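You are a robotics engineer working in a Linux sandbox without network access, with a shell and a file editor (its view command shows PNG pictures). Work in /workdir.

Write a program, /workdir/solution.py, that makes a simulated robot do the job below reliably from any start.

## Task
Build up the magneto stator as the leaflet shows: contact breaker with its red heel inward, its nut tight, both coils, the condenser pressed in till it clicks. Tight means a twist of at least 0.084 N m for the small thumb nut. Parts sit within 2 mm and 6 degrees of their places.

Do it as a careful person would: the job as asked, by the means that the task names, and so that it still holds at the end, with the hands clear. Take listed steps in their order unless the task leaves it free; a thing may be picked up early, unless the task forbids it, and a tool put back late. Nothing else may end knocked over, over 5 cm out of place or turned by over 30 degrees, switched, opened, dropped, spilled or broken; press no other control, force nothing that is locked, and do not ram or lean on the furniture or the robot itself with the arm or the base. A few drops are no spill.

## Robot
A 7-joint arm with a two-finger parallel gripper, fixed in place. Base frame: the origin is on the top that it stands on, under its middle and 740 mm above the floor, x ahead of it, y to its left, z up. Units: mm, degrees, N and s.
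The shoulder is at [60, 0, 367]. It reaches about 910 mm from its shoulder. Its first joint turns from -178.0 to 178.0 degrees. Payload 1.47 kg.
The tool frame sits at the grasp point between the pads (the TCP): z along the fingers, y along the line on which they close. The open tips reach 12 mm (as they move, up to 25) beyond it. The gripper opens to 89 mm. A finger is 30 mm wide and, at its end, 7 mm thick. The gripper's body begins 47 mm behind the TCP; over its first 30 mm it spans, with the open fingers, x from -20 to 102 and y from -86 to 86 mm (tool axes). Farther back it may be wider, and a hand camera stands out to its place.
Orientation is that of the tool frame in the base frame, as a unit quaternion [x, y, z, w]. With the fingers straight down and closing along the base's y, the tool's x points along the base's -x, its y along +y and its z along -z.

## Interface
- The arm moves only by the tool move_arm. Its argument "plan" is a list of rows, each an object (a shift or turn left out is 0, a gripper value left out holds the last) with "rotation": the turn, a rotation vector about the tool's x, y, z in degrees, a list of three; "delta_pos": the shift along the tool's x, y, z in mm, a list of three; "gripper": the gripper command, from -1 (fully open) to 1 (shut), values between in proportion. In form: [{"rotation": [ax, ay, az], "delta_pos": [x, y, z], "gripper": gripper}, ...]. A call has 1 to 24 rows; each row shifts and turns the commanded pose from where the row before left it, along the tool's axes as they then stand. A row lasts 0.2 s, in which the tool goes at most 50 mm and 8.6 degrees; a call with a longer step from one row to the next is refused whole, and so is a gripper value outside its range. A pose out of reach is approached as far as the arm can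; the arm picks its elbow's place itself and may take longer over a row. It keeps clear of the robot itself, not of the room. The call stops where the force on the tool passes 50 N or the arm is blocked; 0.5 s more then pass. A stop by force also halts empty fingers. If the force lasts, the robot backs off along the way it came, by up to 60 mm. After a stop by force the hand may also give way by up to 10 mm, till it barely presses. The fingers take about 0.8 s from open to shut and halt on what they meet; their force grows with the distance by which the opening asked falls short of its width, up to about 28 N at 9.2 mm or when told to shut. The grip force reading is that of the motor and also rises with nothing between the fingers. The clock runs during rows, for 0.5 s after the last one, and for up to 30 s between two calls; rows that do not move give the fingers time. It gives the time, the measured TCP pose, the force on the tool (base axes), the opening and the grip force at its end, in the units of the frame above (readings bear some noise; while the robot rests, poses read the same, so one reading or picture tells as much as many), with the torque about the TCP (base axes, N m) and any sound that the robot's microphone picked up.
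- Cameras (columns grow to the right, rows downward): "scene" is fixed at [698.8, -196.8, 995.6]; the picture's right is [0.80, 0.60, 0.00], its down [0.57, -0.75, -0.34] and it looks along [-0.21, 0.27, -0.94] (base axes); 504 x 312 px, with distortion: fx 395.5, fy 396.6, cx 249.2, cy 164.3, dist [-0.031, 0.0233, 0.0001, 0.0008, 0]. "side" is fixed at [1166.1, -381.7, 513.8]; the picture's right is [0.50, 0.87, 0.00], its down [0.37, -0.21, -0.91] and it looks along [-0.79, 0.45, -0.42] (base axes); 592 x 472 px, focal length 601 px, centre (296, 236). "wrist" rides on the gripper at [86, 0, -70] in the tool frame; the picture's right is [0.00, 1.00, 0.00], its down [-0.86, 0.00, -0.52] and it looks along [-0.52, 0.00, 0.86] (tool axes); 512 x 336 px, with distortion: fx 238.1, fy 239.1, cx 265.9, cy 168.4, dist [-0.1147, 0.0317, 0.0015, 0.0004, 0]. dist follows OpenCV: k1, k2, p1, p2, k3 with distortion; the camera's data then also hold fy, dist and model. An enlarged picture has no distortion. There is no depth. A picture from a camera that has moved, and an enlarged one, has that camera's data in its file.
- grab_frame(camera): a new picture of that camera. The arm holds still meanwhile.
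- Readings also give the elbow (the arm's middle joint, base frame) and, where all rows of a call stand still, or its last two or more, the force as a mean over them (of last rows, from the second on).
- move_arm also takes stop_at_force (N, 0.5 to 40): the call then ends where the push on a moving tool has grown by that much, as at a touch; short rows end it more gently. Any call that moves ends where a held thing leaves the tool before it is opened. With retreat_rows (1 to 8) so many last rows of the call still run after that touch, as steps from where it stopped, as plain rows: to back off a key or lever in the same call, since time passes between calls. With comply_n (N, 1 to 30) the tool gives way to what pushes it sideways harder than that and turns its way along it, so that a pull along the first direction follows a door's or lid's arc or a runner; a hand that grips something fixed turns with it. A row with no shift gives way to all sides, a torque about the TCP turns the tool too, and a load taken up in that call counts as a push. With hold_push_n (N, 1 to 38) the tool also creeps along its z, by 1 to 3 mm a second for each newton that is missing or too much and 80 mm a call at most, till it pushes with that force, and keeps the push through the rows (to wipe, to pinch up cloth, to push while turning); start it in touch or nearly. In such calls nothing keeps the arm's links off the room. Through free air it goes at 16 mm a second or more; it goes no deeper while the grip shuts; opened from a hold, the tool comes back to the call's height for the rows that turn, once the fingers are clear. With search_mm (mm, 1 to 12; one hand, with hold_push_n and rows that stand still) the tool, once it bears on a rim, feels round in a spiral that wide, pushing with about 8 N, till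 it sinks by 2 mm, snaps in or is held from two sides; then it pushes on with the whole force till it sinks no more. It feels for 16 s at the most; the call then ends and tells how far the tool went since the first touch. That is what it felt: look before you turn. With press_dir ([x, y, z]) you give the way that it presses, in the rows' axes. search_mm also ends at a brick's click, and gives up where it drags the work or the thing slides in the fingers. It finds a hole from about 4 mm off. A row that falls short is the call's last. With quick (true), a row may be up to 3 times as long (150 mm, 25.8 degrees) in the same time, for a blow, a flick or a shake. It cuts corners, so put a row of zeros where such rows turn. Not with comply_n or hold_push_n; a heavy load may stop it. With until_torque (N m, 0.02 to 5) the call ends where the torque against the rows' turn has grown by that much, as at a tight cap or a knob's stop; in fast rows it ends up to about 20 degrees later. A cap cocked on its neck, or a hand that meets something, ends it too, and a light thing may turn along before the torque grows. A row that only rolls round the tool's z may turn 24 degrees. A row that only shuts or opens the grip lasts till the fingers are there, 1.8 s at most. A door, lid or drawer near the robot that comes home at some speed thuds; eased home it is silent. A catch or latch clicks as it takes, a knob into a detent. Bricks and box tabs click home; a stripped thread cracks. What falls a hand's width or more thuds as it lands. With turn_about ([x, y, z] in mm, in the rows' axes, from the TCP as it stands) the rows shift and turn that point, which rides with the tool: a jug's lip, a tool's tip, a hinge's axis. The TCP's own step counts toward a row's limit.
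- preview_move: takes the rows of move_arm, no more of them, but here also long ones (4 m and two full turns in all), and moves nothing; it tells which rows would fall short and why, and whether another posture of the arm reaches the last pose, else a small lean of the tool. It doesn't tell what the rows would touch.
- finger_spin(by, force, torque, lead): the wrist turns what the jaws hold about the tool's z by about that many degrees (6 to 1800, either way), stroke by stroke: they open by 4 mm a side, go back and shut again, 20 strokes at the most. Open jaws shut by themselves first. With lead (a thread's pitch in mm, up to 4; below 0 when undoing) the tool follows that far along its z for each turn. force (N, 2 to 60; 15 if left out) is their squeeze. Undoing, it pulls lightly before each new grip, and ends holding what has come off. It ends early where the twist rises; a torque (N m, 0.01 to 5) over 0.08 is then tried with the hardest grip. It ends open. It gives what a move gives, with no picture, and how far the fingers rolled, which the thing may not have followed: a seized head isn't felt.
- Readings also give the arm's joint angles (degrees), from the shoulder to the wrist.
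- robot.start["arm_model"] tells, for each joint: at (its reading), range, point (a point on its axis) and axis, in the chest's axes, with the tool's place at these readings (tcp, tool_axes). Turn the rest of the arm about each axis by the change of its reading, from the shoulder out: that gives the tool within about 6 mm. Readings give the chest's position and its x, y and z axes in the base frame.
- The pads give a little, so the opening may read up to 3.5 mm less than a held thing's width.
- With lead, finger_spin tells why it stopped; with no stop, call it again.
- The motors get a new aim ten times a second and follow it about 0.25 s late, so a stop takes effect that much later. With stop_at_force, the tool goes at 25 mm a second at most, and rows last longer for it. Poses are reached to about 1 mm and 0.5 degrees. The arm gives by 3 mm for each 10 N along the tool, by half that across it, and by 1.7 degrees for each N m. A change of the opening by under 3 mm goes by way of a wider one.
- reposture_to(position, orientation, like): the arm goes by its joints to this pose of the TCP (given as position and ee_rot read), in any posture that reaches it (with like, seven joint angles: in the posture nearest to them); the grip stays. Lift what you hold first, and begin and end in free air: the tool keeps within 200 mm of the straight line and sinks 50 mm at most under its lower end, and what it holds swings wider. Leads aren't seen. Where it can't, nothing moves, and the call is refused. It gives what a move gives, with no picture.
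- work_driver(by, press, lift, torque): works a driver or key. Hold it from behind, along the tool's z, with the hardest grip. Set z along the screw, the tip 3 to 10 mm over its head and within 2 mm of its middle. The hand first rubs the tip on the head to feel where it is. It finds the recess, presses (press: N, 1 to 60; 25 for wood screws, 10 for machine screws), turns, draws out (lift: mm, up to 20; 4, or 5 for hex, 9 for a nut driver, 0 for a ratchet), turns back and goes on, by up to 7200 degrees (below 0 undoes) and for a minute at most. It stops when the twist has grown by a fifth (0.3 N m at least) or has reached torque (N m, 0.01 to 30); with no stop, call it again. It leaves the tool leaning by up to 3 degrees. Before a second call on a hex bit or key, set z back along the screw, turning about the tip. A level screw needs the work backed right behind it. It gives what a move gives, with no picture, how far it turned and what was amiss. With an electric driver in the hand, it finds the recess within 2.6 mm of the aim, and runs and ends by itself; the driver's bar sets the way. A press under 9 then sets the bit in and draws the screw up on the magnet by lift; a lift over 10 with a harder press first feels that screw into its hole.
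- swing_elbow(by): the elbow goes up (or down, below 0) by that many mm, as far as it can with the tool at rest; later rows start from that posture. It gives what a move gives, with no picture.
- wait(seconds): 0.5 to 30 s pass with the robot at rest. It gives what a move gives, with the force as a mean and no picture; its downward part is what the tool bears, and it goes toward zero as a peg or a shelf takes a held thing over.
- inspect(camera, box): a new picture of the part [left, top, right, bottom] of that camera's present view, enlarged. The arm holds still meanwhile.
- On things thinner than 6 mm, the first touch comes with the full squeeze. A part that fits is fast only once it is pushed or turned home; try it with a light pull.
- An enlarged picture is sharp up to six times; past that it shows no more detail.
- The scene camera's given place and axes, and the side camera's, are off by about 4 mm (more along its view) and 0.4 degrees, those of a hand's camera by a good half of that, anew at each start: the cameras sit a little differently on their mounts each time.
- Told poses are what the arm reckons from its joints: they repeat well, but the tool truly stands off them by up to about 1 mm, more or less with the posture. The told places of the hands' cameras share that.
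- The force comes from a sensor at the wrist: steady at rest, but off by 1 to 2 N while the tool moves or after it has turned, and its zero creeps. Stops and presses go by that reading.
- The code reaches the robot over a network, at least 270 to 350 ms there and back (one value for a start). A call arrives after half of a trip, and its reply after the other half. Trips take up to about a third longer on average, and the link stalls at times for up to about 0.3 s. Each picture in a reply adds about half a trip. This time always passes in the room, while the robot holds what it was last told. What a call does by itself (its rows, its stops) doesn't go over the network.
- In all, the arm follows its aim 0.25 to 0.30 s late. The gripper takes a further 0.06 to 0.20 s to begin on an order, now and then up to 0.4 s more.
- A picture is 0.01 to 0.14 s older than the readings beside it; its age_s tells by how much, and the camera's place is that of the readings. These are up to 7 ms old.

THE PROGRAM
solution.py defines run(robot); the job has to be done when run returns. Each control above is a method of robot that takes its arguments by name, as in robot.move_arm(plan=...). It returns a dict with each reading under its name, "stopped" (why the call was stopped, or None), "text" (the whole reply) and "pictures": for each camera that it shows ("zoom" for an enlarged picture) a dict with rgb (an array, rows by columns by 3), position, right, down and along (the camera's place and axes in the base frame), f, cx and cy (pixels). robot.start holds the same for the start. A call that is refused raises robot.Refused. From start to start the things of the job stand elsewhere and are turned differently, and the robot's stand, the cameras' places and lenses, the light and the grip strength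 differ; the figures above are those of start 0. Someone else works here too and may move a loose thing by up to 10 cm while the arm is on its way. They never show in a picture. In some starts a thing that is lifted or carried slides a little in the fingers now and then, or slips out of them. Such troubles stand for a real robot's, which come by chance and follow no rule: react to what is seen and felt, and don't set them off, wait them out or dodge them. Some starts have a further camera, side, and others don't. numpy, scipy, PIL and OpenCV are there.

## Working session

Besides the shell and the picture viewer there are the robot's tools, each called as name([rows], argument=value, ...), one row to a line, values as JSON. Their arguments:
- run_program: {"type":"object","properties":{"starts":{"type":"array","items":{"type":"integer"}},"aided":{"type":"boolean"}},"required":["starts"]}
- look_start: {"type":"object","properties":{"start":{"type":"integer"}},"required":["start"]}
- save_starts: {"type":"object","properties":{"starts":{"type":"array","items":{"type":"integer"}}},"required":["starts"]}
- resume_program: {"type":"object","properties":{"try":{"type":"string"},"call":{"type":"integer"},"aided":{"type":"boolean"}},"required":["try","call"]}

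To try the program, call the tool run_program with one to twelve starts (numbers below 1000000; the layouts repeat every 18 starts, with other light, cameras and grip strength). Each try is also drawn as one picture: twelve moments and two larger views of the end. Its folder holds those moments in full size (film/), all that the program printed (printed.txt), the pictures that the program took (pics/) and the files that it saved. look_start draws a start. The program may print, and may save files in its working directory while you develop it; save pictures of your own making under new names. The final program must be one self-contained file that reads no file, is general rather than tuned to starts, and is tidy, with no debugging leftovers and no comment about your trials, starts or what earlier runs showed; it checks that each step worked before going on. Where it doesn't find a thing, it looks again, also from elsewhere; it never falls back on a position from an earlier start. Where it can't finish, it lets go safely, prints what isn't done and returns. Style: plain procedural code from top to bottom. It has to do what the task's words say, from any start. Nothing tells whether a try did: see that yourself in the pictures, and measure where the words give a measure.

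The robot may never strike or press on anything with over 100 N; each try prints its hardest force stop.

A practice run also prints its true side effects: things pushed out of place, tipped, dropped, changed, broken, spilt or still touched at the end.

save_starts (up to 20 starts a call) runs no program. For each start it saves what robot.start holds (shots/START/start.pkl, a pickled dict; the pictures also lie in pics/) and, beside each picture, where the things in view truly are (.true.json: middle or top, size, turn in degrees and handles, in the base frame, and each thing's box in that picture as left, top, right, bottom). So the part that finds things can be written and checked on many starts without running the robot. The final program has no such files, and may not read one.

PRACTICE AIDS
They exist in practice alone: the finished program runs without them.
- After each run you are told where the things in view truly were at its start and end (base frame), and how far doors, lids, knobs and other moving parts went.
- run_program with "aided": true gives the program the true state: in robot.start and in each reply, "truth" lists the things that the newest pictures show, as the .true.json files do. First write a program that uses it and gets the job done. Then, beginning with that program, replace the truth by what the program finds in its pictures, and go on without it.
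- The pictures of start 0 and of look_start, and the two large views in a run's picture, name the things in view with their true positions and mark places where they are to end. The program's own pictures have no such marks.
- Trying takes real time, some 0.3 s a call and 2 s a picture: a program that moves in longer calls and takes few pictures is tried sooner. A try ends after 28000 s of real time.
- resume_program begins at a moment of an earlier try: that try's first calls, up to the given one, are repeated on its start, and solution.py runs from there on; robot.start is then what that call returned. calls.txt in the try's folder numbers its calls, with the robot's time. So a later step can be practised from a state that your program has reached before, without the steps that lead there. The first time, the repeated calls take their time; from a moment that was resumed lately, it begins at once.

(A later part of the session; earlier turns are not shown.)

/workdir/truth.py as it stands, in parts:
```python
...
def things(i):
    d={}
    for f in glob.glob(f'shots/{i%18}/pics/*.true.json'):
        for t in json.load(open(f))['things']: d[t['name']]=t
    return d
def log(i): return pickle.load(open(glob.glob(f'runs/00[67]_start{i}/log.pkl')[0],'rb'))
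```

View /workdir/my/a.png

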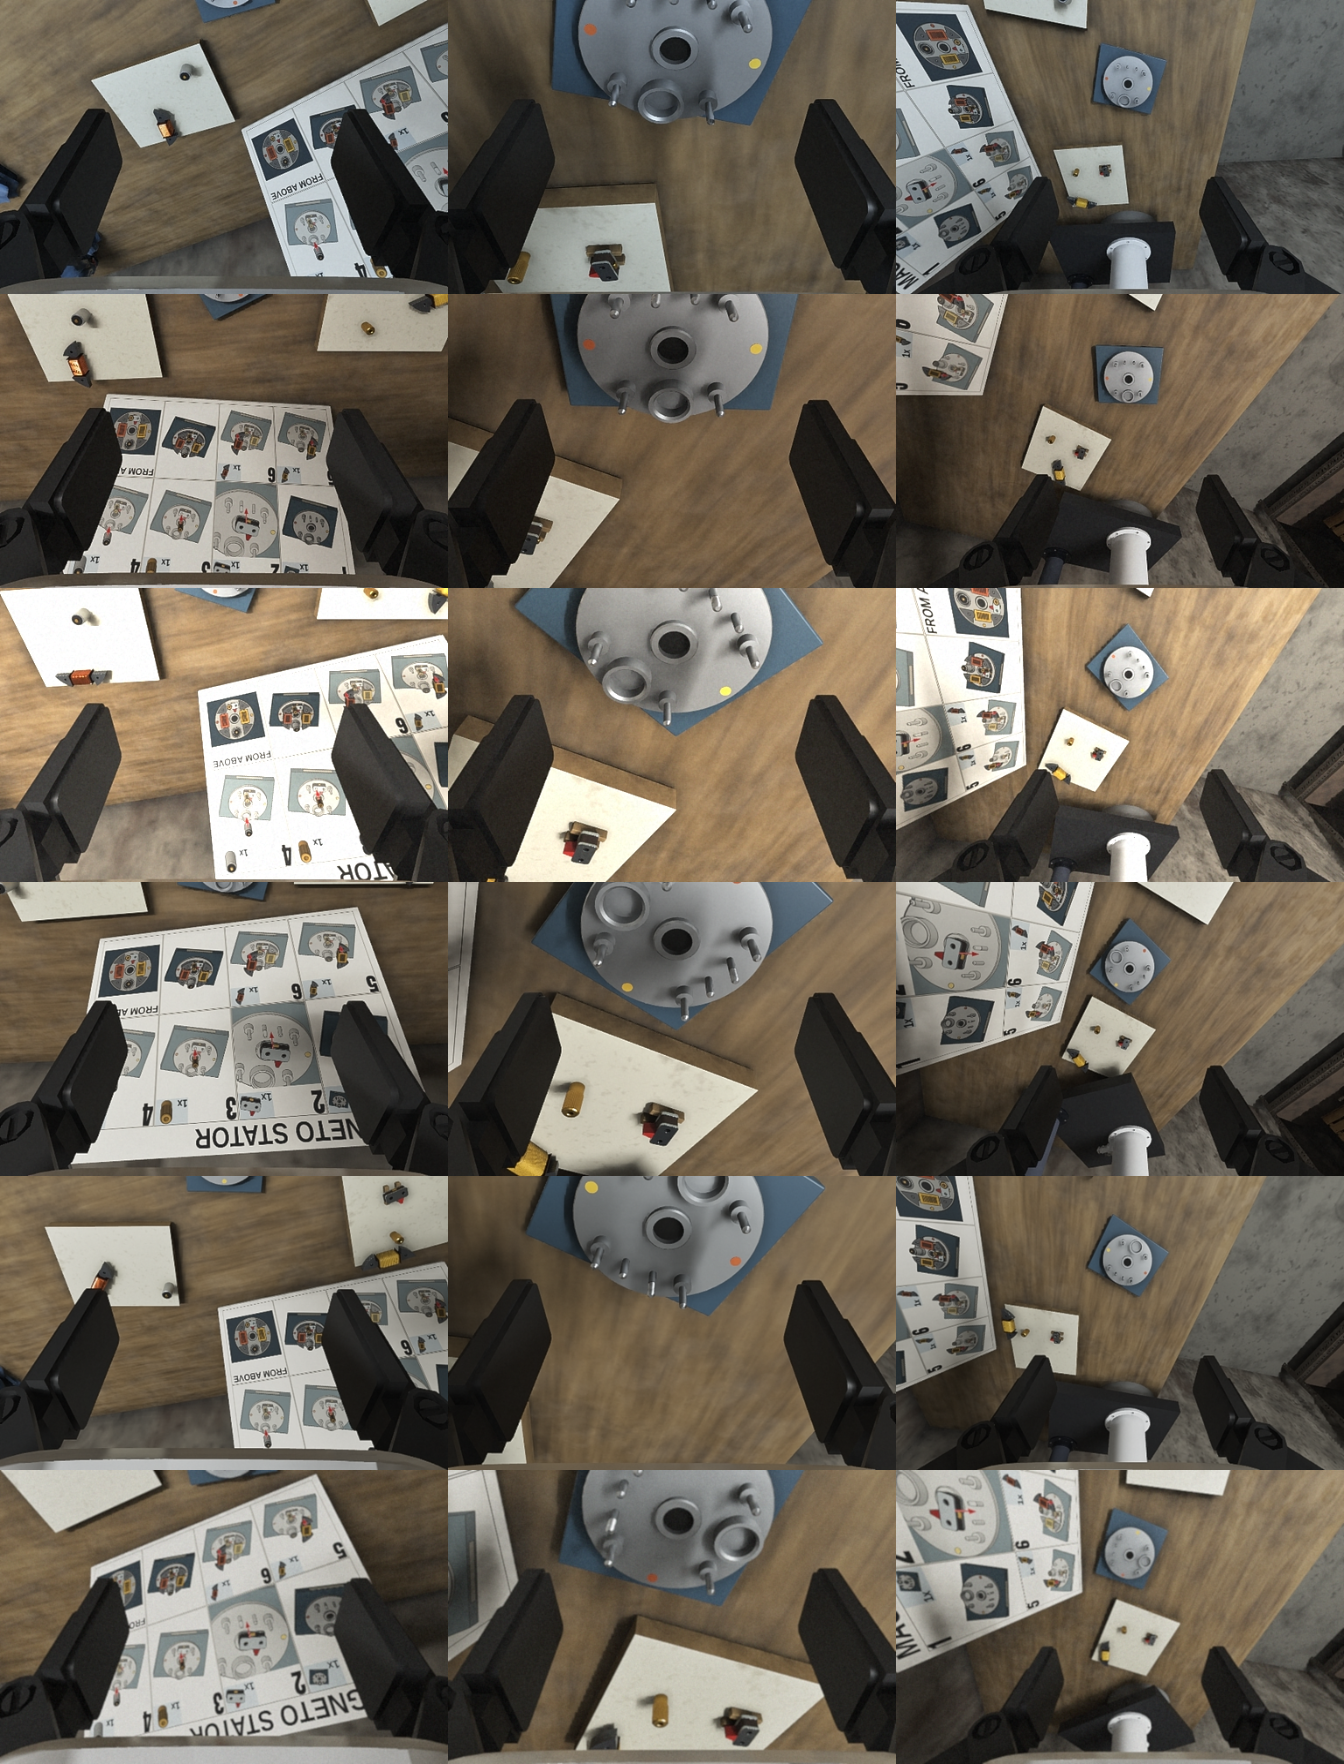

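```bash
cd /workdir && ls && cat lib1.py && cat truth.py rect.py mont.py
```

```text
fit0.py
fit1.py
fit2.py
fit3.py
fit4.py
fit5.py
fit6.py
kin0.py
lib0.py
lib1.py
mont.py
my
pics
rect.py
runs
shots
solution.py
start0
truth.py
import numpy as np, cv2, pickle
from scipy.spatial.transform import Rotation as Rot
from scipy.optimize import least_squares
np.set_printoptions(precision=2,suppress=True,linewidth=150)
def down(yaw):
    c,s=np.cos(np.radians(yaw)),np.sin(np.radians(yaw))
    x=np.array([c,s,0.]); z=np.array([0,0,-1.]); return np.column_stack([x,np.cross(z,x),z])

def fk(m,chest,q):
    R=np.eye(3); t=np.zeros(3)
    for a,p,ax,qi in zip(m['at'],m['point'],m['axis'],q):
        Ri=Rot.from_rotvec(np.array(ax)/np.linalg.norm(ax)*np.radians(qi-a)).as_matrix()
        t=t+R@(np.array(p)-Ri@np.array(p)); R=R@Ri
    return R@np.array(m['tcp'])+t+chest, R@np.array(m['tool_axes']).T
def ik(m,chest,p,R):
    az=np.degrees(np.arctan2(p[1],p[0]-60)); yaw=np.degrees(np.arctan2(R[1,0],R[0,0]))
    q7=(az-yaw+180)%360-180
    def full(v): return [v[0],v[1],0,v[2],v[3],v[4],v[5]]
    def f(v):
        pp,RR=fk(m,chest,full(v)); return np.r_[pp-p,300*Rot.from_matrix(R.T@RR).as_rotvec()]
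    s=least_squares(f,[az,15,130,0,35,q7]); return np.array(full(s.x)),np.abs(s.fun).max()

class Arm:
    def __init__(s,robot):
        s.r=robot; s.last=robot.start; s.sync(); s.m=robot.start.get('arm_model'); s.log=[]
    def sync(s):
        s.p=np.array(s.last['position'],float); s.R=Rot.from_quat(s.last['ee_rot']).as_matrix()
    def rows(s,p,R,step=45,turn=8,grip=None):
        p=np.array(p,float)
        rv=Rot.from_matrix(s.R.T@R).as_rotvec()
        n=max(1,int(np.ceil(max(np.linalg.norm(p-s.p)/step,np.degrees(np.linalg.norm(rv))/turn))))
        d=(p-s.p)/n; out=[]; Rc=s.R.copy()
        for i in range(n):
            row={'delta_pos':[float(v) for v in Rc.T@d],'rotation':[float(v) for v in np.degrees(rv/n)]}
            if grip is not None: row['gripper']=grip
            out.append(row); Rc=Rc@Rot.from_rotvec(rv/n).as_matrix()
        return out
    def show(s,tag=''):
        l=s.last; R=Rot.from_quat(l['ee_rot']).as_matrix()
        print(tag,'t',l['time'],'cmd',s.p,'err',np.array(l['position'])-s.p,'rot',np.degrees(Rot.from_matrix(s.R.T@R).as_rotvec()),'F',l['wrist_force'],'T',l['ft_torque'],'op',l['opening'],l['finger_force'],l['stopped'],l['joint angles'])
    def go(s,p,R=None,step=45,turn=8,grip=None,still=0,**kw):
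        R=s.R if R is None else R
        rows=s.rows(p,R,step,turn,grip)+[{}]*still
        for i in range(0,len(rows),24):
            s.last=s.r.move_arm(plan=rows[i:i+24],**kw)
            if s.last['stopped']: break
        s.p=np.array(p,float); s.R=R
        s.show('go')
        if s.last['stopped']: s.sync()
        return s.last
    def repost(s,p,R):
        q,e=ik(s.m,np.array([0,0,367.]),np.array(p,float),R)
        s.last=s.r.reposture_to(position=[float(v) for v in p],orientation=[float(v) for v in Rot.from_matrix(R).as_quat()],like=[float(v) for v in q])
        s.p=np.array(p,float); s.R=R; print('like',q,e); s.show('repost')
    def look(s,tag,pt=None,size=None,cam='wrist'):
        if pt is None:
            r=s.r.grab_frame(camera=cam); pic=r['pictures'][cam]
        else:
            R=Rot.from_quat(s.last['ee_rot']).as_matrix(); t=R.T@(np.array(pt)-s.last['position'])-[86,0,-70]
            c=np.array([t[1],t@[-.856,0,-.517],t@[-.517,0,.856]]); x=c[:2]/c[2]; r2=x@x; x=x*(1-.1147*r2+.0317*r2*r2)
            u=238.1*x+[265.9,168.4]; h=size/2*238/c[2]
            box=[max(0,int(u[0]-h*1.5)),max(0,int(u[1]-h)),min(512,int(u[0]+h*1.5)),min(336,int(u[1]+h))]
            r=s.r.inspect(camera=cam,box=box); pic=r['pictures']['zoom']
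        s.log.append(dict(tag=tag,pic=pic,read={k:v for k,v in s.last.items() if k!='pictures'},keys={k:v for k,v in r.items() if k!='pictures'}))
        return pic
    def save(s): pickle.dump(s.log,open('log.pkl','wb'))
import pickle,glob,json
LEAF={0:(435,336,2),1:(533,512,-10),2:(505,516,-9),3:(400,437,2),4:(431,327,0),5:(645,384,8),6:(531,307,10),7:(502,330,-88),8:(72,595,49),9:(456,359,3),10:(398,427,2),11:(452,427,-6),12:(360,493,0),13:(475,310,-9),14:(661,-56,-127),15:(449,331,-3),16:(665,-159,-38),17:(426,422,-6)}
def things(i):
    d={}
    for f in glob.glob(f'shots/{i%18}/pics/*.true.json'):
        for t in json.load(open(f))['things']: d[t['name']]=t
    return d
def log(i): return pickle.load(open(glob.glob(f'runs/00[67]_start{i}/log.pkl')[0],'rb'))
import pickle,numpy as np,cv2
def proj(p,X):
    t=(X-p['position'])@np.column_stack([p['right'],p['down'],p['along']]); x=t[...,:2]/t[...,2:]
    if 'dist' in p:
        k1,k2,p1,p2,k3=p['dist']; r2=(x*x).sum(-1); a,b=x[...,0],x[...,1]; g=1+k1*r2+k2*r2*r2
        x=np.stack([a*g+2*p1*a*b+p2*(r2+2*a*a),b*g+p1*(r2+2*b*b)+2*p2*a*b],-1)
    return x*[p['f'],p.get('fy',p['f'])]+[p['cx'],p['cy']]
if __name__=='__main__':
  o=[]
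  for i in (0,2,7,8,11,13,15,16,14):
    s=pickle.load(open(f'shots/{i}/start.pkl','rb')); p=s['pictures']['scene']
    X,Y=np.meshgrid(np.arange(-200,320.),-np.arange(-260,260.)); U=proj(p,np.stack([X,Y,0*X+100],-1)).astype(np.float32)
    im=cv2.remap(p['rgb'][...,::-1].copy(),U[...,0],U[...,1],1); im=(255*(im/255.)**.6).astype(np.uint8)
    for k in range(-200,320,50): cv2.line(im,(k+200,0),(k+200,520),(0,160,0) if k else (0,0,255),1)
    for k in range(-250,260,50): cv2.line(im,(0,260-k),(520,260-k),(0,160,0) if k else (0,0,255),1)
    cv2.putText(im,str(i),(5,25),0,1,(0,255,255),2); o.append(im)
  cv2.imwrite('my/c.png',np.vstack([np.hstack(o[i:i+3]) for i in (0,3,6)]))
import sys,cv2,numpy as np
out=sys.argv[1]; cols=int(sys.argv[2]); sc=float(sys.argv[3]); fs=sys.argv[4:]
ims=[cv2.imread(f) for f in fs]
h=max(i.shape[0] for i in ims); w=max(i.shape[1] for i in ims)
res=[]
for f,i in zip(fs,ims):
    o=np.zeros((h,w,3),np.uint8); o[:i.shape[0],:i.shape[1]]=i
    o=cv2.resize(o,None,fx=sc,fy=sc,interpolation=cv2.INTER_CUBIC if sc>1 else cv2.INTER_AREA)
    p=f.split('/'); cv2.putText(o,(p[-3]+'/' if len(p)>2 else '')+p[-1][:-4],(3,14),0,0.45,(0,255,0),1); res.append(o)
while len(res)%cols: res.append(np.zeros_like(res[0]))
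cv2.imwrite(out,np.vstack([np.hstack(res[i:i+cols]) for i in range(0,len(res),cols)]))
```

```bash
cd /workdir && cat solution.py && cat fit1.py && ls runs runs/006_start0 shots/0 shots/0/pics
```

```text
import numpy as np, cv2, pickle
from scipy.spatial.transform import Rotation as Rot
from scipy.optimize import least_squares
np.set_printoptions(precision=2,suppress=True,linewidth=150)
def down(yaw):
    c,s=np.cos(np.radians(yaw)),np.sin(np.radians(yaw))
    x=np.array([c,s,0.]); z=np.array([0,0,-1.]); return np.column_stack([x,np.cross(z,x),z])

def fk(m,chest,q):
    R=np.eye(3); t=np.zeros(3)
    for a,p,ax,qi in zip(m['at'],m['point'],m['axis'],q):
        Ri=Rot.from_rotvec(np.array(ax)/np.linalg.norm(ax)*np.radians(qi-a)).as_matrix()
        t=t+R@(np.array(p)-Ri@np.array(p)); R=R@Ri
    return R@np.array(m['tcp'])+t+chest, R@np.array(m['tool_axes']).T
def ik(m,chest,p,R):
    az=np.degrees(np.arctan2(p[1],p[0]-60)); yaw=np.degrees(np.arctan2(R[1,0],R[0,0]))
    q7=(az-yaw+180)%360-180
    def full(v): return [v[0],v[1],0,v[2],v[3],v[4],v[5]]
    def f(v):
        pp,RR=fk(m,chest,full(v)); return np.r_[pp-p,300*Rot.from_matrix(R.T@RR).as_rotvec()]
    s=least_squares(f,[az,15,130,0,35,q7]); return np.array(full(s.x)),np.abs(s.fun).max()

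class Arm:
    def __init__(s,robot):
        s.r=robot; s.last=robot.start; s.sync(); s.m=robot.start.get('arm_model'); s.log=[]
    def sync(s):
        s.p=np.array(s.last['position'],float); s.R=Rot.from_quat(s.last['ee_rot']).as_matrix()
    def rows(s,p,R,step=45,turn=8,grip=None):
        p=np.array(p,float)
        rv=Rot.from_matrix(s.R.T@R).as_rotvec()
        n=max(1,int(np.ceil(max(np.linalg.norm(p-s.p)/step,np.degrees(np.linalg.norm(rv))/turn))))
        d=(p-s.p)/n; out=[]; Rc=s.R.copy()
        for i in range(n):
            row={'delta_pos':[float(v) for v in Rc.T@d],'rotation':[float(v) for v in np.degrees(rv/n)]}
            if grip is not None: row['gripper']=grip
            out.append(row); Rc=Rc@Rot.from_rotvec(rv/n).as_matrix()
        return out
    def show(s,tag=''):
        l=s.last; R=Rot.from_quat(l['ee_rot']).as_matrix()
        print(tag,'t',l['time'],'cmd',s.p,'err',np.array(l['position'])-s.p,'rot',np.degrees(Rot.from_matrix(s.R.T@R).as_rotvec()),'F',l['wrist_force'],'T',l['ft_torque'],'op',l['opening'],l['finger_force'],l['stopped'],l['joint angles'])
    def go(s,p,R=None,step=45,turn=8,grip=None,still=0,**kw):
        R=s.R if R is None else R
        rows=s.rows(p,R,step,turn,grip)+[{}]*still
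        for i in range(0,len(rows),24):
            s.last=s.r.move_arm(plan=rows[i:i+24],**kw)
            if s.last['stopped']: break
        s.p=np.array(p,float); s.R=R
        s.show('go')
        if s.last['stopped']: s.sync()
        return s.last
    def repost(s,p,R):
        q,e=ik(s.m,np.array([0,0,367.]),np.array(p,float),R)
        s.last=s.r.reposture_to(position=[float(v) for v in p],orientation=[float(v) for v in Rot.from_matrix(R).as_quat()],like=[float(v) for v in q])
        s.p=np.array(p,float); s.R=R; print('like',q,e); s.show('repost')
    def look(s,tag,pt=None,size=None,cam='wrist'):
        if pt is None:
            r=s.r.grab_frame(camera=cam); pic=r['pictures'][cam]
        else:
            R=Rot.from_quat(s.last['ee_rot']).as_matrix(); t=R.T@(np.array(pt)-s.last['position'])-[86,0,-70]
            c=np.array([t[1],t@[-.856,0,-.517],t@[-.517,0,.856]]); x=c[:2]/c[2]; r2=x@x; x=x*(1-.1147*r2+.0317*r2*r2)
            u=238.1*x+[265.9,168.4]; h=size/2*238/c[2]
            box=[max(0,int(u[0]-h*1.5)),max(0,int(u[1]-h)),min(512,int(u[0]+h*1.5)),min(336,int(u[1]+h))]
            r=s.r.inspect(camera=cam,box=box); pic=r['pictures']['zoom']
        s.log.append(dict(tag=tag,pic=pic,read={k:v for k,v in s.last.items() if k!='pictures'},keys={k:v for k,v in r.items() if k!='pictures'}))
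        return pic
    def save(s): pickle.dump(s.log,open('log.pkl','wb'))
def szoom(a,tag,c,size):
    p=a.r.start['pictures']['scene']; t=(np.array(c)-p['position'])@np.column_stack([p['right'],p['down'],p['along']]); u=t[:2]/t[2]*p['f']+[p['cx'],p['cy']]; h=size/2*p['f']/t[2]
    r=a.r.inspect(camera='scene',box=[max(0,int(u[0]-h*1.6)),max(0,int(u[1]-h)),min(504,int(u[0]+h*1.6)),min(312,int(u[1]+h))])
    a.log.append(dict(tag=tag,pic=r['pictures']['zoom'],truth=r.get('truth'),read={k:v for k,v in a.last.items() if k!='pictures'}))
def wbox(a,tag,box):
    r=a.r.inspect(camera='wrist',box=box)
    a.log.append(dict(tag=tag,pic=r['pictures']['zoom'],truth=r.get('truth'),read={k:v for k,v in a.last.items() if k!='pictures'}))
def run(robot):
    a=Arm(robot)
    T={t['name']:t for t in robot.start['truth']}
    a.log.append(dict(tag='start',start=robot.start))
    c=np.array(T['stator plate']['centre']); az=np.degrees(np.arctan2(c[1],c[0]-60))
    szoom(a,'s_b1',np.mean([T[n]['centre'] for n in ('ignition coil','contact breaker','small thumb nut')],0),260)
    szoom(a,'s_b2',np.mean([T[n]['centre'] for n in ('lighting coil','condenser')],0),260)
    szoom(a,'s_plate',c,260)
    a.go([a.p[0],a.p[1],340])
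    for yaw in (120,0,-120):
        a.repost([c[0],c[1],340],down(az+yaw)); wbox(a,'over',[0,0,512,336])
    wbox(a,'fingers',[90,150,440,330])
    for yaw in (-120,0,120):
        a.repost([c[0],c[1],100],down(az+yaw)); a.look('plate',[c[0],c[1],32],105)
        wbox(a,'fingers',[110,170,420,300])
    a.save()
exec(open('fit0.py').read().replace('print(','(lambda *a:0)('))
from scipy.ndimage import map_coordinates,gaussian_filter
h=s.x[:6]; C=(s.x[6:9]+s.x[9:12])/2; d=s.x[9:12]-s.x[6:9]; yaw=np.arctan2(d[1],d[0]); print(np.degrees(yaw))
RP=Rot.from_rotvec([0,0,yaw]).as_matrix()
def W(X,t=np.zeros(6)): return ((np.array(X,float)-[0,0,30])@Rot.from_rotvec(np.radians(t[3:6])).as_matrix().T+t[:3])@RP.T+C
def circ(c,r,z,n=90):
    a=np.arange(n)*2*np.pi/n; return np.c_[c[0]+r*np.cos(a),c[1]+r*np.sin(a),z+0*a]
def edges(p,X,t,w,chan):
    U=proj(p,h,W(X,t)); T=np.roll(U,-1,0)-np.roll(U,1,0); N=np.c_[T[:,1],-T[:,0]]; N/=np.linalg.norm(N,axis=1)[:,None]
    if ((U-U.mean(0))*N).sum()<0: N=-N
    ss=np.arange(-w,w+.01,.25); P=U[:,None]+N[:,None]*ss[:,None]
    g=map_coordinates(chan,[P[...,1],P[...,0]],order=3,cval=np.nan,prefilter=False)
    dg=-(g[:,2:]-g[:,:-2]); ok=~np.isnan(dg).any(1); dg=np.nan_to_num(dg); j=dg.argmax(1)
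    return U+N*ss[1:-1][j][:,None],N,ok&(dg.max(1)>2)
T=[np.zeros(6) for _ in V]
par=np.array([50.,3.,7.5,34.])
def model(par): return [circ((0,0),par[0],30,180),circ((-43,0),par[1],30,24),circ((43,0),par[1],30,24),circ((0,0),par[2],par[3],40)]
for it,w in enumerate((8,5,3,3)):
    O=[]
    for i,l in enumerate(V):
        p=l['pic']; im=gaussian_filter(p['rgb'].astype(float),(.5,.5,0))
        ch=[im[...,0],(im[...,0]-im[...,2]),(im[...,0]-im[...,2]),-im[...,1]]
        O.append([edges(p,X,T[i],w,c) for X,c in zip(model(par),ch)])
    def f(v):
        r=[]; M=model(v[:4])
        for i,l in enumerate(V):
            t=v[4+6*i:10+6*i]
            for X,(U,N,ok) in zip(M,O[i]): r.append((((proj(l['pic'],h,W(X,t))-U)*N).sum(1))[ok])
            r.append(t*[1,1,1,4,4,4])
        return np.concatenate(r)
    s2=least_squares(f,np.r_[par,np.concatenate(T)],loss='soft_l1',f_scale=.3,max_nfev=15)
    par=s2.x[:4]; T=list(s2.x[4:].reshape(-1,6)); print(par,np.median(abs(s2.fun)))
print(np.array(T))
pickle.dump((h,C,RP,T),open('my/fit1.pkl','wb'))
# views about the features
def crop(i,X,size=14):
    p=V[i]['pic']; u=proj(p,h,W(X,T[i])); return u
def rect(i,z,ext=56,k=8):
    g=np.arange(-ext,ext,1/k); X,Y=np.meshgrid(g,-g); U=proj(V[i]['pic'],h,W(np.stack([X,Y,z+0*X],-1),T[i])).astype(np.float32)
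    return cv2.remap(V[i]['pic']['rgb'],U[...,0],U[...,1],cv2.INTER_CUBIC)
o=[]
for z in (30,34,36,38,40,46,48,50,52):
    acc=0
    for i in range(12):
        g=rect(i,z,k=5).astype(np.float32).mean(2); g=np.log(g+20); acc=acc+np.hypot(cv2.Sobel(g,5,1,0),cv2.Sobel(g,5,0,1)).clip(0,.6)
    im=(acc/12/.6*255).astype(np.uint8); cv2.putText(im,str(z),(5,25),0,1,255,2); o.append(im)
cv2.imwrite('my/a.png',np.vstack([np.hstack(o[i:i+3]) for i in (0,3,6)]))
runs:
002_start0
003_start0
004_start0
005_start0
006_start0
006_start1
006_start10
006_start11
006_start2
006_start3
006_start4
006_start5
006_start6
006_start7
006_start8
006_start9
007_start12
007_start13
007_start14
007_start15
007_start16
007_start17

runs/006_start0:
calls.txt
film
film.png
log.pkl
pics
printed.txt
solution.py

shots/0:
pics
start.pkl

shots/0/pics:
000_scene.json
000_scene.png
000_scene.true.json
000_side.json
000_side.png
000_side.true.json
000_wrist.json
000_wrist.png
000_wrist.true.json
```

View /workdir/start0/pics/000_scene.png

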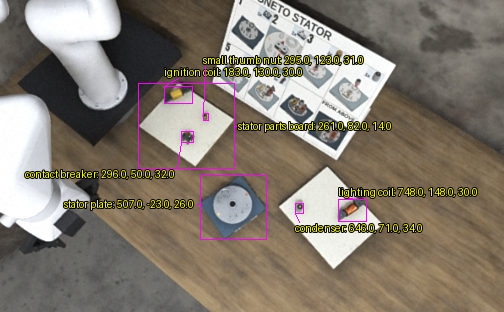

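```bash
cd /workdir && python3 -c "
from truth import *
import numpy as np
for i in range(18):
    t=things(i)
    print(i,' | '.join('%s %s %s'%(n.split()[-1][:4]+n[0],t[n]['centre'][:2],t[n].get('yaw')) for n in ['stator plate','contact breaker','small thumb nut','condenser','ignition coil','lighting coil','stator parts board','stator fittings board'] if n in t))
print(things(0))
"; python3 - <<'E'
import pickle,cv2,numpy as np
import sys; sys.path.insert(0,'/workdir')
import os; os.chdir('/workdir')
L=pickle.load(open('runs/004_start0/log.pkl','rb'))
o=[]
for tag in ('condenser','lighting coil','contact breaker','small thumb nut'):
    V=[l for l in L if l['tag']==tag]
    o.append(np.hstack([V[k]['pic']['rgb'][...,::-1] if V[k]['pic']['rgb'].shape==(336,512,3) else cv2.resize(V[k]['pic']['rgb'][...,::-1],(512,336)) for k in (0,3,6)]))
cv2.imwrite('my/a.png',np.vstack(o))
E
```

```text
0 plats [507.0, -23.0] 74.0 | breac [296.0, 50.0] 9.0 | nuts [295.0, 123.0] 1.0 | condc [646.0, 71.0] 173.0 | coili [183.0, 130.0] 158.0 | coill [748.0, 148.0] 160.0 | boars [261.0, 82.0] 2.0
1 plats [453.0, 218.0] 8.0 | breac [287.0, 218.0] 25.0 | nuts [267.0, 287.0] 17.0 | condc [692.0, 321.0] -23.0 | coili [192.0, 194.0] 67.0 | coill [709.0, 238.0] 12.0 | boars [245.0, 239.0] 17.0 | boars [690.0, 257.0] 5.0
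2 plats [452.0, 175.0] 112.0 | breac [242.0, 213.0] 2.0 | nuts [250.0, 285.0] -6.0 | condc [671.0, 225.0] 1.0 | coili [153.0, 247.0] 113.0 | coill [711.0, 306.0] -3.0 | boars [211.0, 249.0] -6.0
3 plats [510.0, 131.0] 58.0 | breac [303.0, 150.0] -6.0 | nuts [321.0, 220.0] -14.0 | condc [732.0, 156.0] -19.0 | coili [215.0, 234.0] -36.0 | coill [785.0, 259.0] 80.0
4 plats [517.0, 103.0] -76.0 | breac [297.0, 44.0] -12.0 | nuts [322.0, 112.0] -20.0 | condc [628.0, 18.0] 131.0 | coili [269.0, 117.0] 148.0 | coill [722.0, 91.0] -5.0
5 plats [510.0, 107.0] 12.0 | breac [320.0, 135.0] 15.0 | nuts [311.0, 207.0] 7.0 | condc [703.0, 209.0] -18.0 | coili [250.0, 197.0] -169.0 | coill [772.0, 112.0] 53.0 | boars [281.0, 163.0] 8.0 | boars [710.0, 146.0] -5.0
6 plats [516.0, 74.0] -169.0 | breac [322.0, 13.0] -4.0 | nuts [338.0, 84.0] -12.0 | condc [638.0, -20.0] 80.0 | coili [272.0, 79.0] 17.0 | coill [688.0, 115.0] -107.0
7 plats [192.0, 439.0] -93.0 | breac [190.0, 644.0] -110.0 | nuts [254.0, 609.0] -118.0 | condc [236.0, 136.0] -78.0 | coili [254.0, 711.0] -37.0 | coill [295.0, 159.0] 176.0 | boars [248.0, 205.0] -104.0
8 plats [212.0, 444.0] 30.0 | breac [141.0, 280.0] 49.0 | nuts [94.0, 335.0] 41.0 | condc [423.0, 677.0] 117.0 | coili [13.0, 267.0] 8.0 | coill [444.0, 590.0] 171.0 | boars [94.0, 282.0] 41.0 | boars [380.0, 599.0] 46.0
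9 plats [508.0, 132.0] -170.0 | breac [312.0, 86.0] 4.0 | nuts [317.0, 158.0] -4.0 | condc [669.0, 164.0] 10.0 | coili [235.0, 140.0] -55.0 | coill [786.0, 61.0] -86.0
10 plats [463.0, 107.0] -16.0 | breac [288.0, 170.0] 0.0 | nuts [299.0, 242.0] -8.0 | condc [765.0, 169.0] 37.0 | coili [211.0, 280.0] 80.0 | coill [666.0, 173.0] -83.0
11 plats [517.0, 153.0] -6.0 | breac [289.0, 147.0] -1.0 | nuts [301.0, 218.0] -9.0 | condc [683.0, 156.0] -116.0 | coili [217.0, 240.0] -177.0 | coill [724.0, 247.0] 97.0 | boars [260.0, 184.0] -9.0
12 plats [469.0, 100.0] -107.0 | breac [249.0, 232.0] 12.0 | nuts [245.0, 305.0] 4.0 | condc [633.0, 304.0] 65.0 | coili [259.0, 340.0] -85.0 | coill [740.0, 258.0] 133.0 | boars [212.0, 262.0] 4.0 | boars [707.0, 247.0] -15.0
13 plats [474.0, -97.0] 97.0 | breac [277.0, 37.0] 17.0 | nuts [266.0, 108.0] 9.0 | condc [586.0, 105.0] -13.0 | coili [205.0, 93.0] 103.0 | coill [648.0, 41.0] -84.0 | boars [237.0, 63.0] 9.0 | boars [669.0, 54.0] -4.0
14 plats [453.0, 178.0] -125.0 | breac [607.0, 310.0] -128.0 | nuts [657.0, 257.0] -136.0 | condc [373.0, -10.0] -146.0 | coili [723.0, 355.0] 42.0 | coill [405.0, 24.0] 29.0 | boars [348.0, 2.0] -141.0
15 plats [466.0, 131.0] 101.0 | breac [299.0, 64.0] 24.0 | nuts [279.0, 134.0] 16.0 | condc [614.0, 40.0] -166.0 | coili [211.0, 10.0] 119.0 | coill [701.0, 90.0] 150.0 | boars [257.0, 86.0] 16.0 | boars [678.0, 99.0] -8.0
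16 plats [456.0, -250.0] 128.0 | breac [252.0, -184.0] -47.0 | nuts [311.0, -142.0] -55.0 | condc [508.0, -447.0] -112.0 | coili [274.0, -55.0] 52.0 | coill [605.0, -516.0] 8.0 | boars [259.0, -137.0] -55.0 | boars [584.0, -435.0] -38.0
17 plats [463.0, 115.0] 73.0 | breac [299.0, 108.0] 10.0 | nuts [298.0, 181.0] 2.0 | condc [625.0, 228.0] 141.0 | coili [224.0, 107.0] 24.0 | coill [696.0, 111.0] 115.0 | boars [264.0, 140.0] 2.0
{'stator plate': {'name': 'stator plate', 'centre': [507.0, -23.0, 26.0], 'size': [130.0, 112.0, 52.0], 'yaw': 74.0, 'tilt': 0, 'foot_top_z': [0.0, 52.0], 'box': [200, 175, 266, 239]}, 'ignition coil': {'name': 'ignition coil', 'centre': [183.0, 130.0, 30.0], 'size': [26.0, 85.0, 20.0], 'yaw': 158.0, 'tilt': 0, 'foot_top_z': [20.0, 40.0], 'box': [164, 86, 192, 103]}, 'lighting coil': {'name': 'lighting coil', 'centre': [748.0, 148.0, 30.0], 'size': [26.0, 85.0, 20.0], 'yaw': 160.0, 'tilt': 0, 'foot_top_z': [20.0, 40.0], 'box': [338, 199, 366, 221]}, 'contact breaker': {'name': 'contact breaker', 'centre': [296.0, 50.0, 32.0], 'size': [30.0, 24.0, 10.0], 'yaw': 9.0, 'tilt': 0, 'foot_top_z': [27.0, 37.0], 'box': [181, 131, 193, 142]}, 'small thumb nut': {'name': 'small thumb nut', 'centre': [295.0, 123.0, 31.0], 'size': [13.0, 13.0, 21.0], 'yaw': 1.0, 'tilt': 0, 'foot_top_z': [20.0, 41.0], 'box': [203, 113, 208, 120]}, 'condenser': {'name': 'condenser', 'centre': [646.0, 71.0, 34.0], 'size': [18.0, 18.0, 28.0], 'yaw': 173.0, 'tilt': 0, 'foot_top_z': [20.0, 48.0], 'box': [295, 203, 303, 213]}, 'stator parts board': {'name': 'stator parts board', 'centre': [261.0, 82.0, 14.0], 'size': [200.0, 170.0, 27.0], 'yaw': 2.0, 'tilt': 0, 'foot_top_z': [0.0, 27.0], 'box': [138, 83, 234, 168]}}
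```

View /workdir/my/a.png

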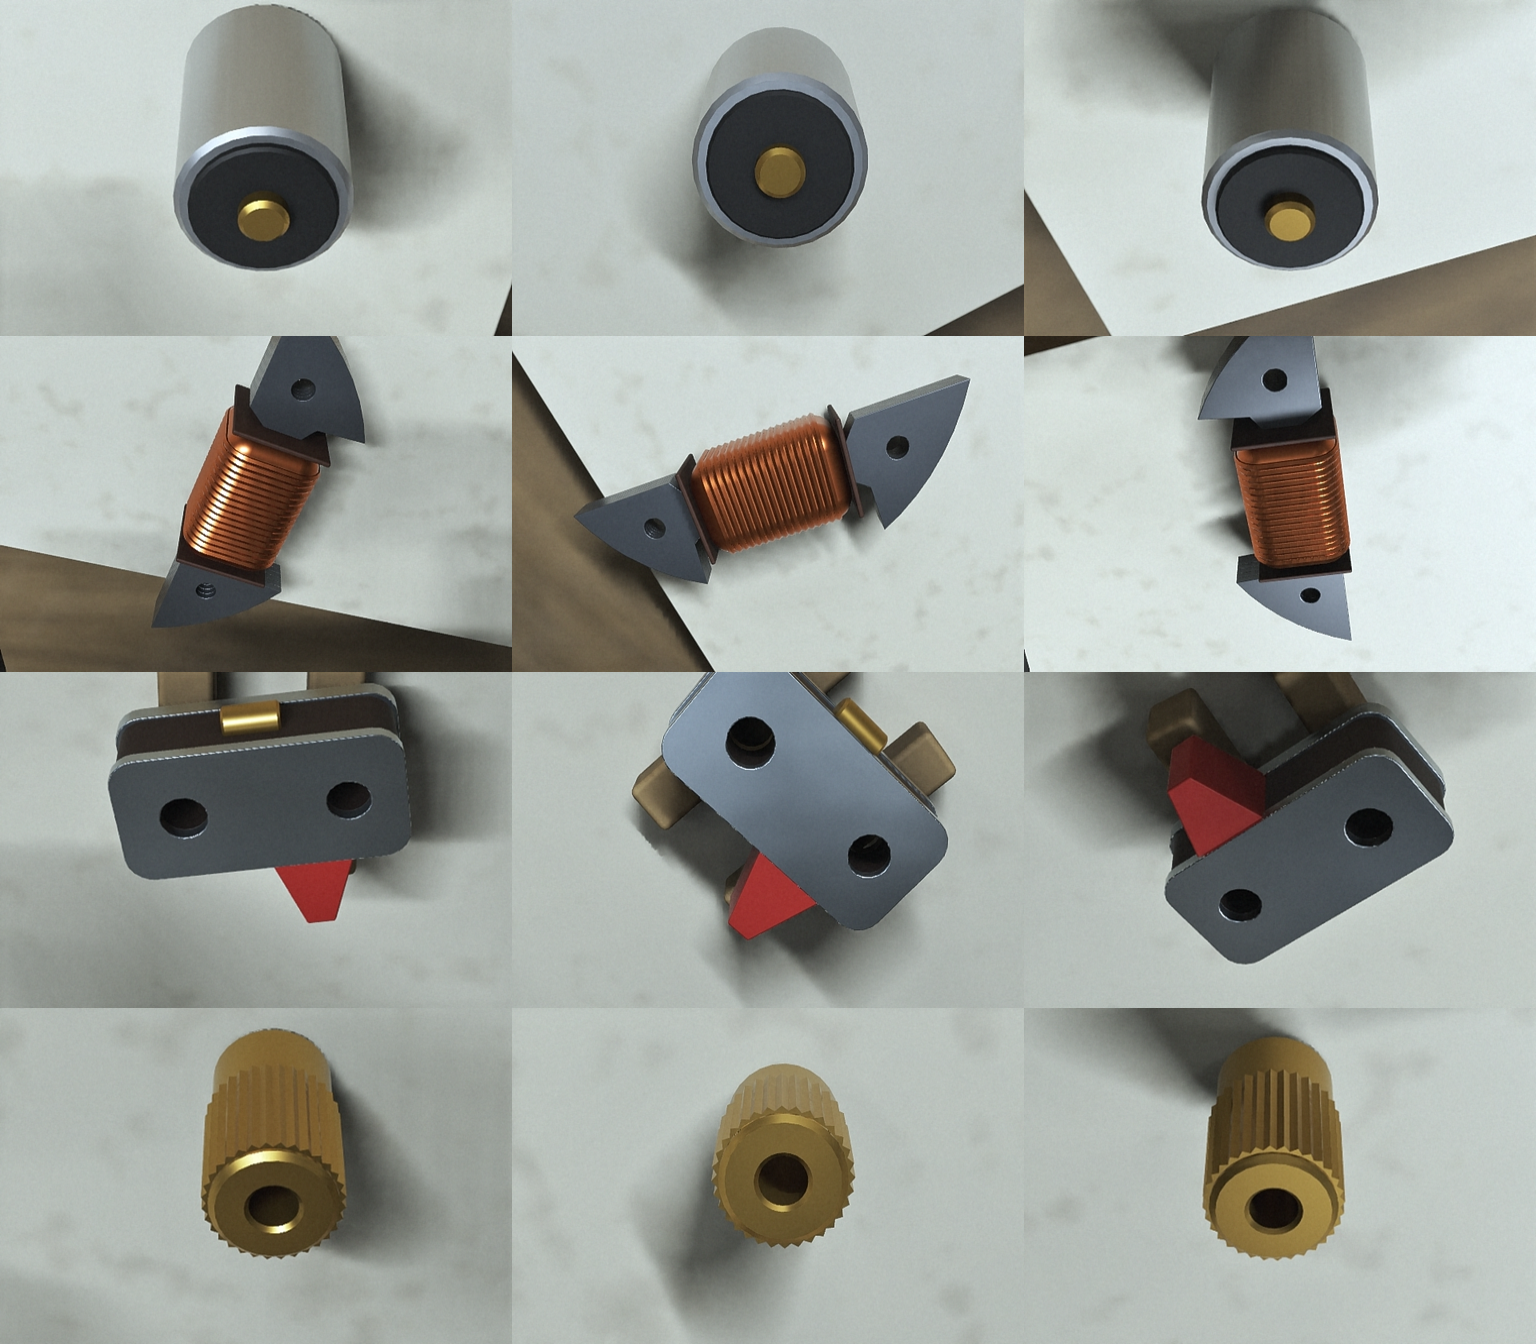

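```bash
cd /workdir && python3 - <<'E'
import pickle,cv2,numpy as np
from truth import *
o=[]
for i in (0,2,3,8):
    L=log(i)
    V=[l for l in L if l['tag']=='plate']
    o.append(np.hstack([v['pic']['rgb'][...,::-1] for v in V]))
cv2.imwrite('my/b.png',np.vstack(o))
print(V[0]['pic'].keys(), V[0]['read'].keys())
print(L[0]['start']['arm_model'])
print({k:v for k,v in V[0]['pic'].items() if k!='rgb'})
print({k:v for k,v in L[0]['start']['pictures']['wrist'].items() if k!='rgb'})
print(V[0]['read']['text'])
E
```

```text
dict_keys(['position', 'right', 'down', 'along', 'f', 'cx', 'cy', 'age_s', 'rgb']) dict_keys(['stopped', 'text', 'time', 'position', 'ee_rot', 'wrist_force', 'ft_torque', 'opening', 'finger_force', 'joint angles', 'elbow', 'chest position', 'chest axes', 'truth'])
{'at': [59.3, 1.8, 5.73, 126.22, -0.25, 51.9, -114.85], 'range': [[-175.0, 175.0], [-116.0, 118.0], [-175.0, 175.0], [-3.0, 181.0], [-175.0, 175.0], [-95.0, 178.0], [-175.0, 175.0]], 'point': [[60.0, 0.0, 0.0], [60.0, 0.0, 0.0], [64.7, 7.9, 292.9], [86.8, 55.5, 291.3], [220.5, 343.6, 141.4], [220.5, 343.6, 141.4], [252.4, 412.7, 44.5]], 'axis': [[0.0, 0.0, 1.0], [-0.8599, 0.5105, 0.0], [0.016, 0.027, 0.9995], [-0.9066, 0.4221, 0.0031], [0.3308, 0.7151, -0.6158], [-0.9077, 0.4196, -0.0004], [0.001, 0.0012, -1.0]], 'slides': [False, False, False, False, False, False, False], 'tcp': [252.6, 412.9, -105.3], 'tool_axes': [[-1.0, -0.0008, -0.001], [-0.0008, 1.0, 0.0012], [0.001, 0.0012, -1.0]]}
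{'position': array([268.6, 378.4, 169.8]), 'right': array([-0.7542, -0.6567,  0.0027]), 'down': array([-0.5605,  0.6459,  0.5184]), 'along': array([-0.3422,  0.3895, -0.8551]), 'f': 496.6, 'cx': 259.3, 'cy': 161.1, 'age_s': 0.124}
{'position': array([167.4, 412. , 331.6]), 'right': array([-0.0016,  1.    ,  0.0011]), 'down': array([8.552e-01, 8.000e-04, 5.183e-01]), 'along': array([ 0.5183,  0.0018, -0.8552]), 'f': 238.1, 'cx': 265.9, 'cy': 168.4, 'fy': 239.1, 'dist': array([-0.1147,  0.0317,  0.0015,  0.0004,  0.    ]), 'model': 'radial', 'age_s': 0.113}
time: 14.2
position: [211.7, 443.6, 99.9]
ee_rot: [0.91, -0.415, -0.002, 0.002]
wrist_force: [0.8, 1.8, -3.2]
ft_torque: [-0.26, 0.12, 0.0]
opening: 88.8
finger_force: 0.0
joint angles: [70.7, 23.7, 0.3, 128.6, 0.1, 27.9, 119.9]
elbow: [115.0, 157.1, 613.9]
chest position: [-0.1, -0.1, 367.0]
chest axes: [[1.0, 0.0, 0.0], [0.0, 1.0, 0.0], [0.0, 0.0, 1.0]]
```

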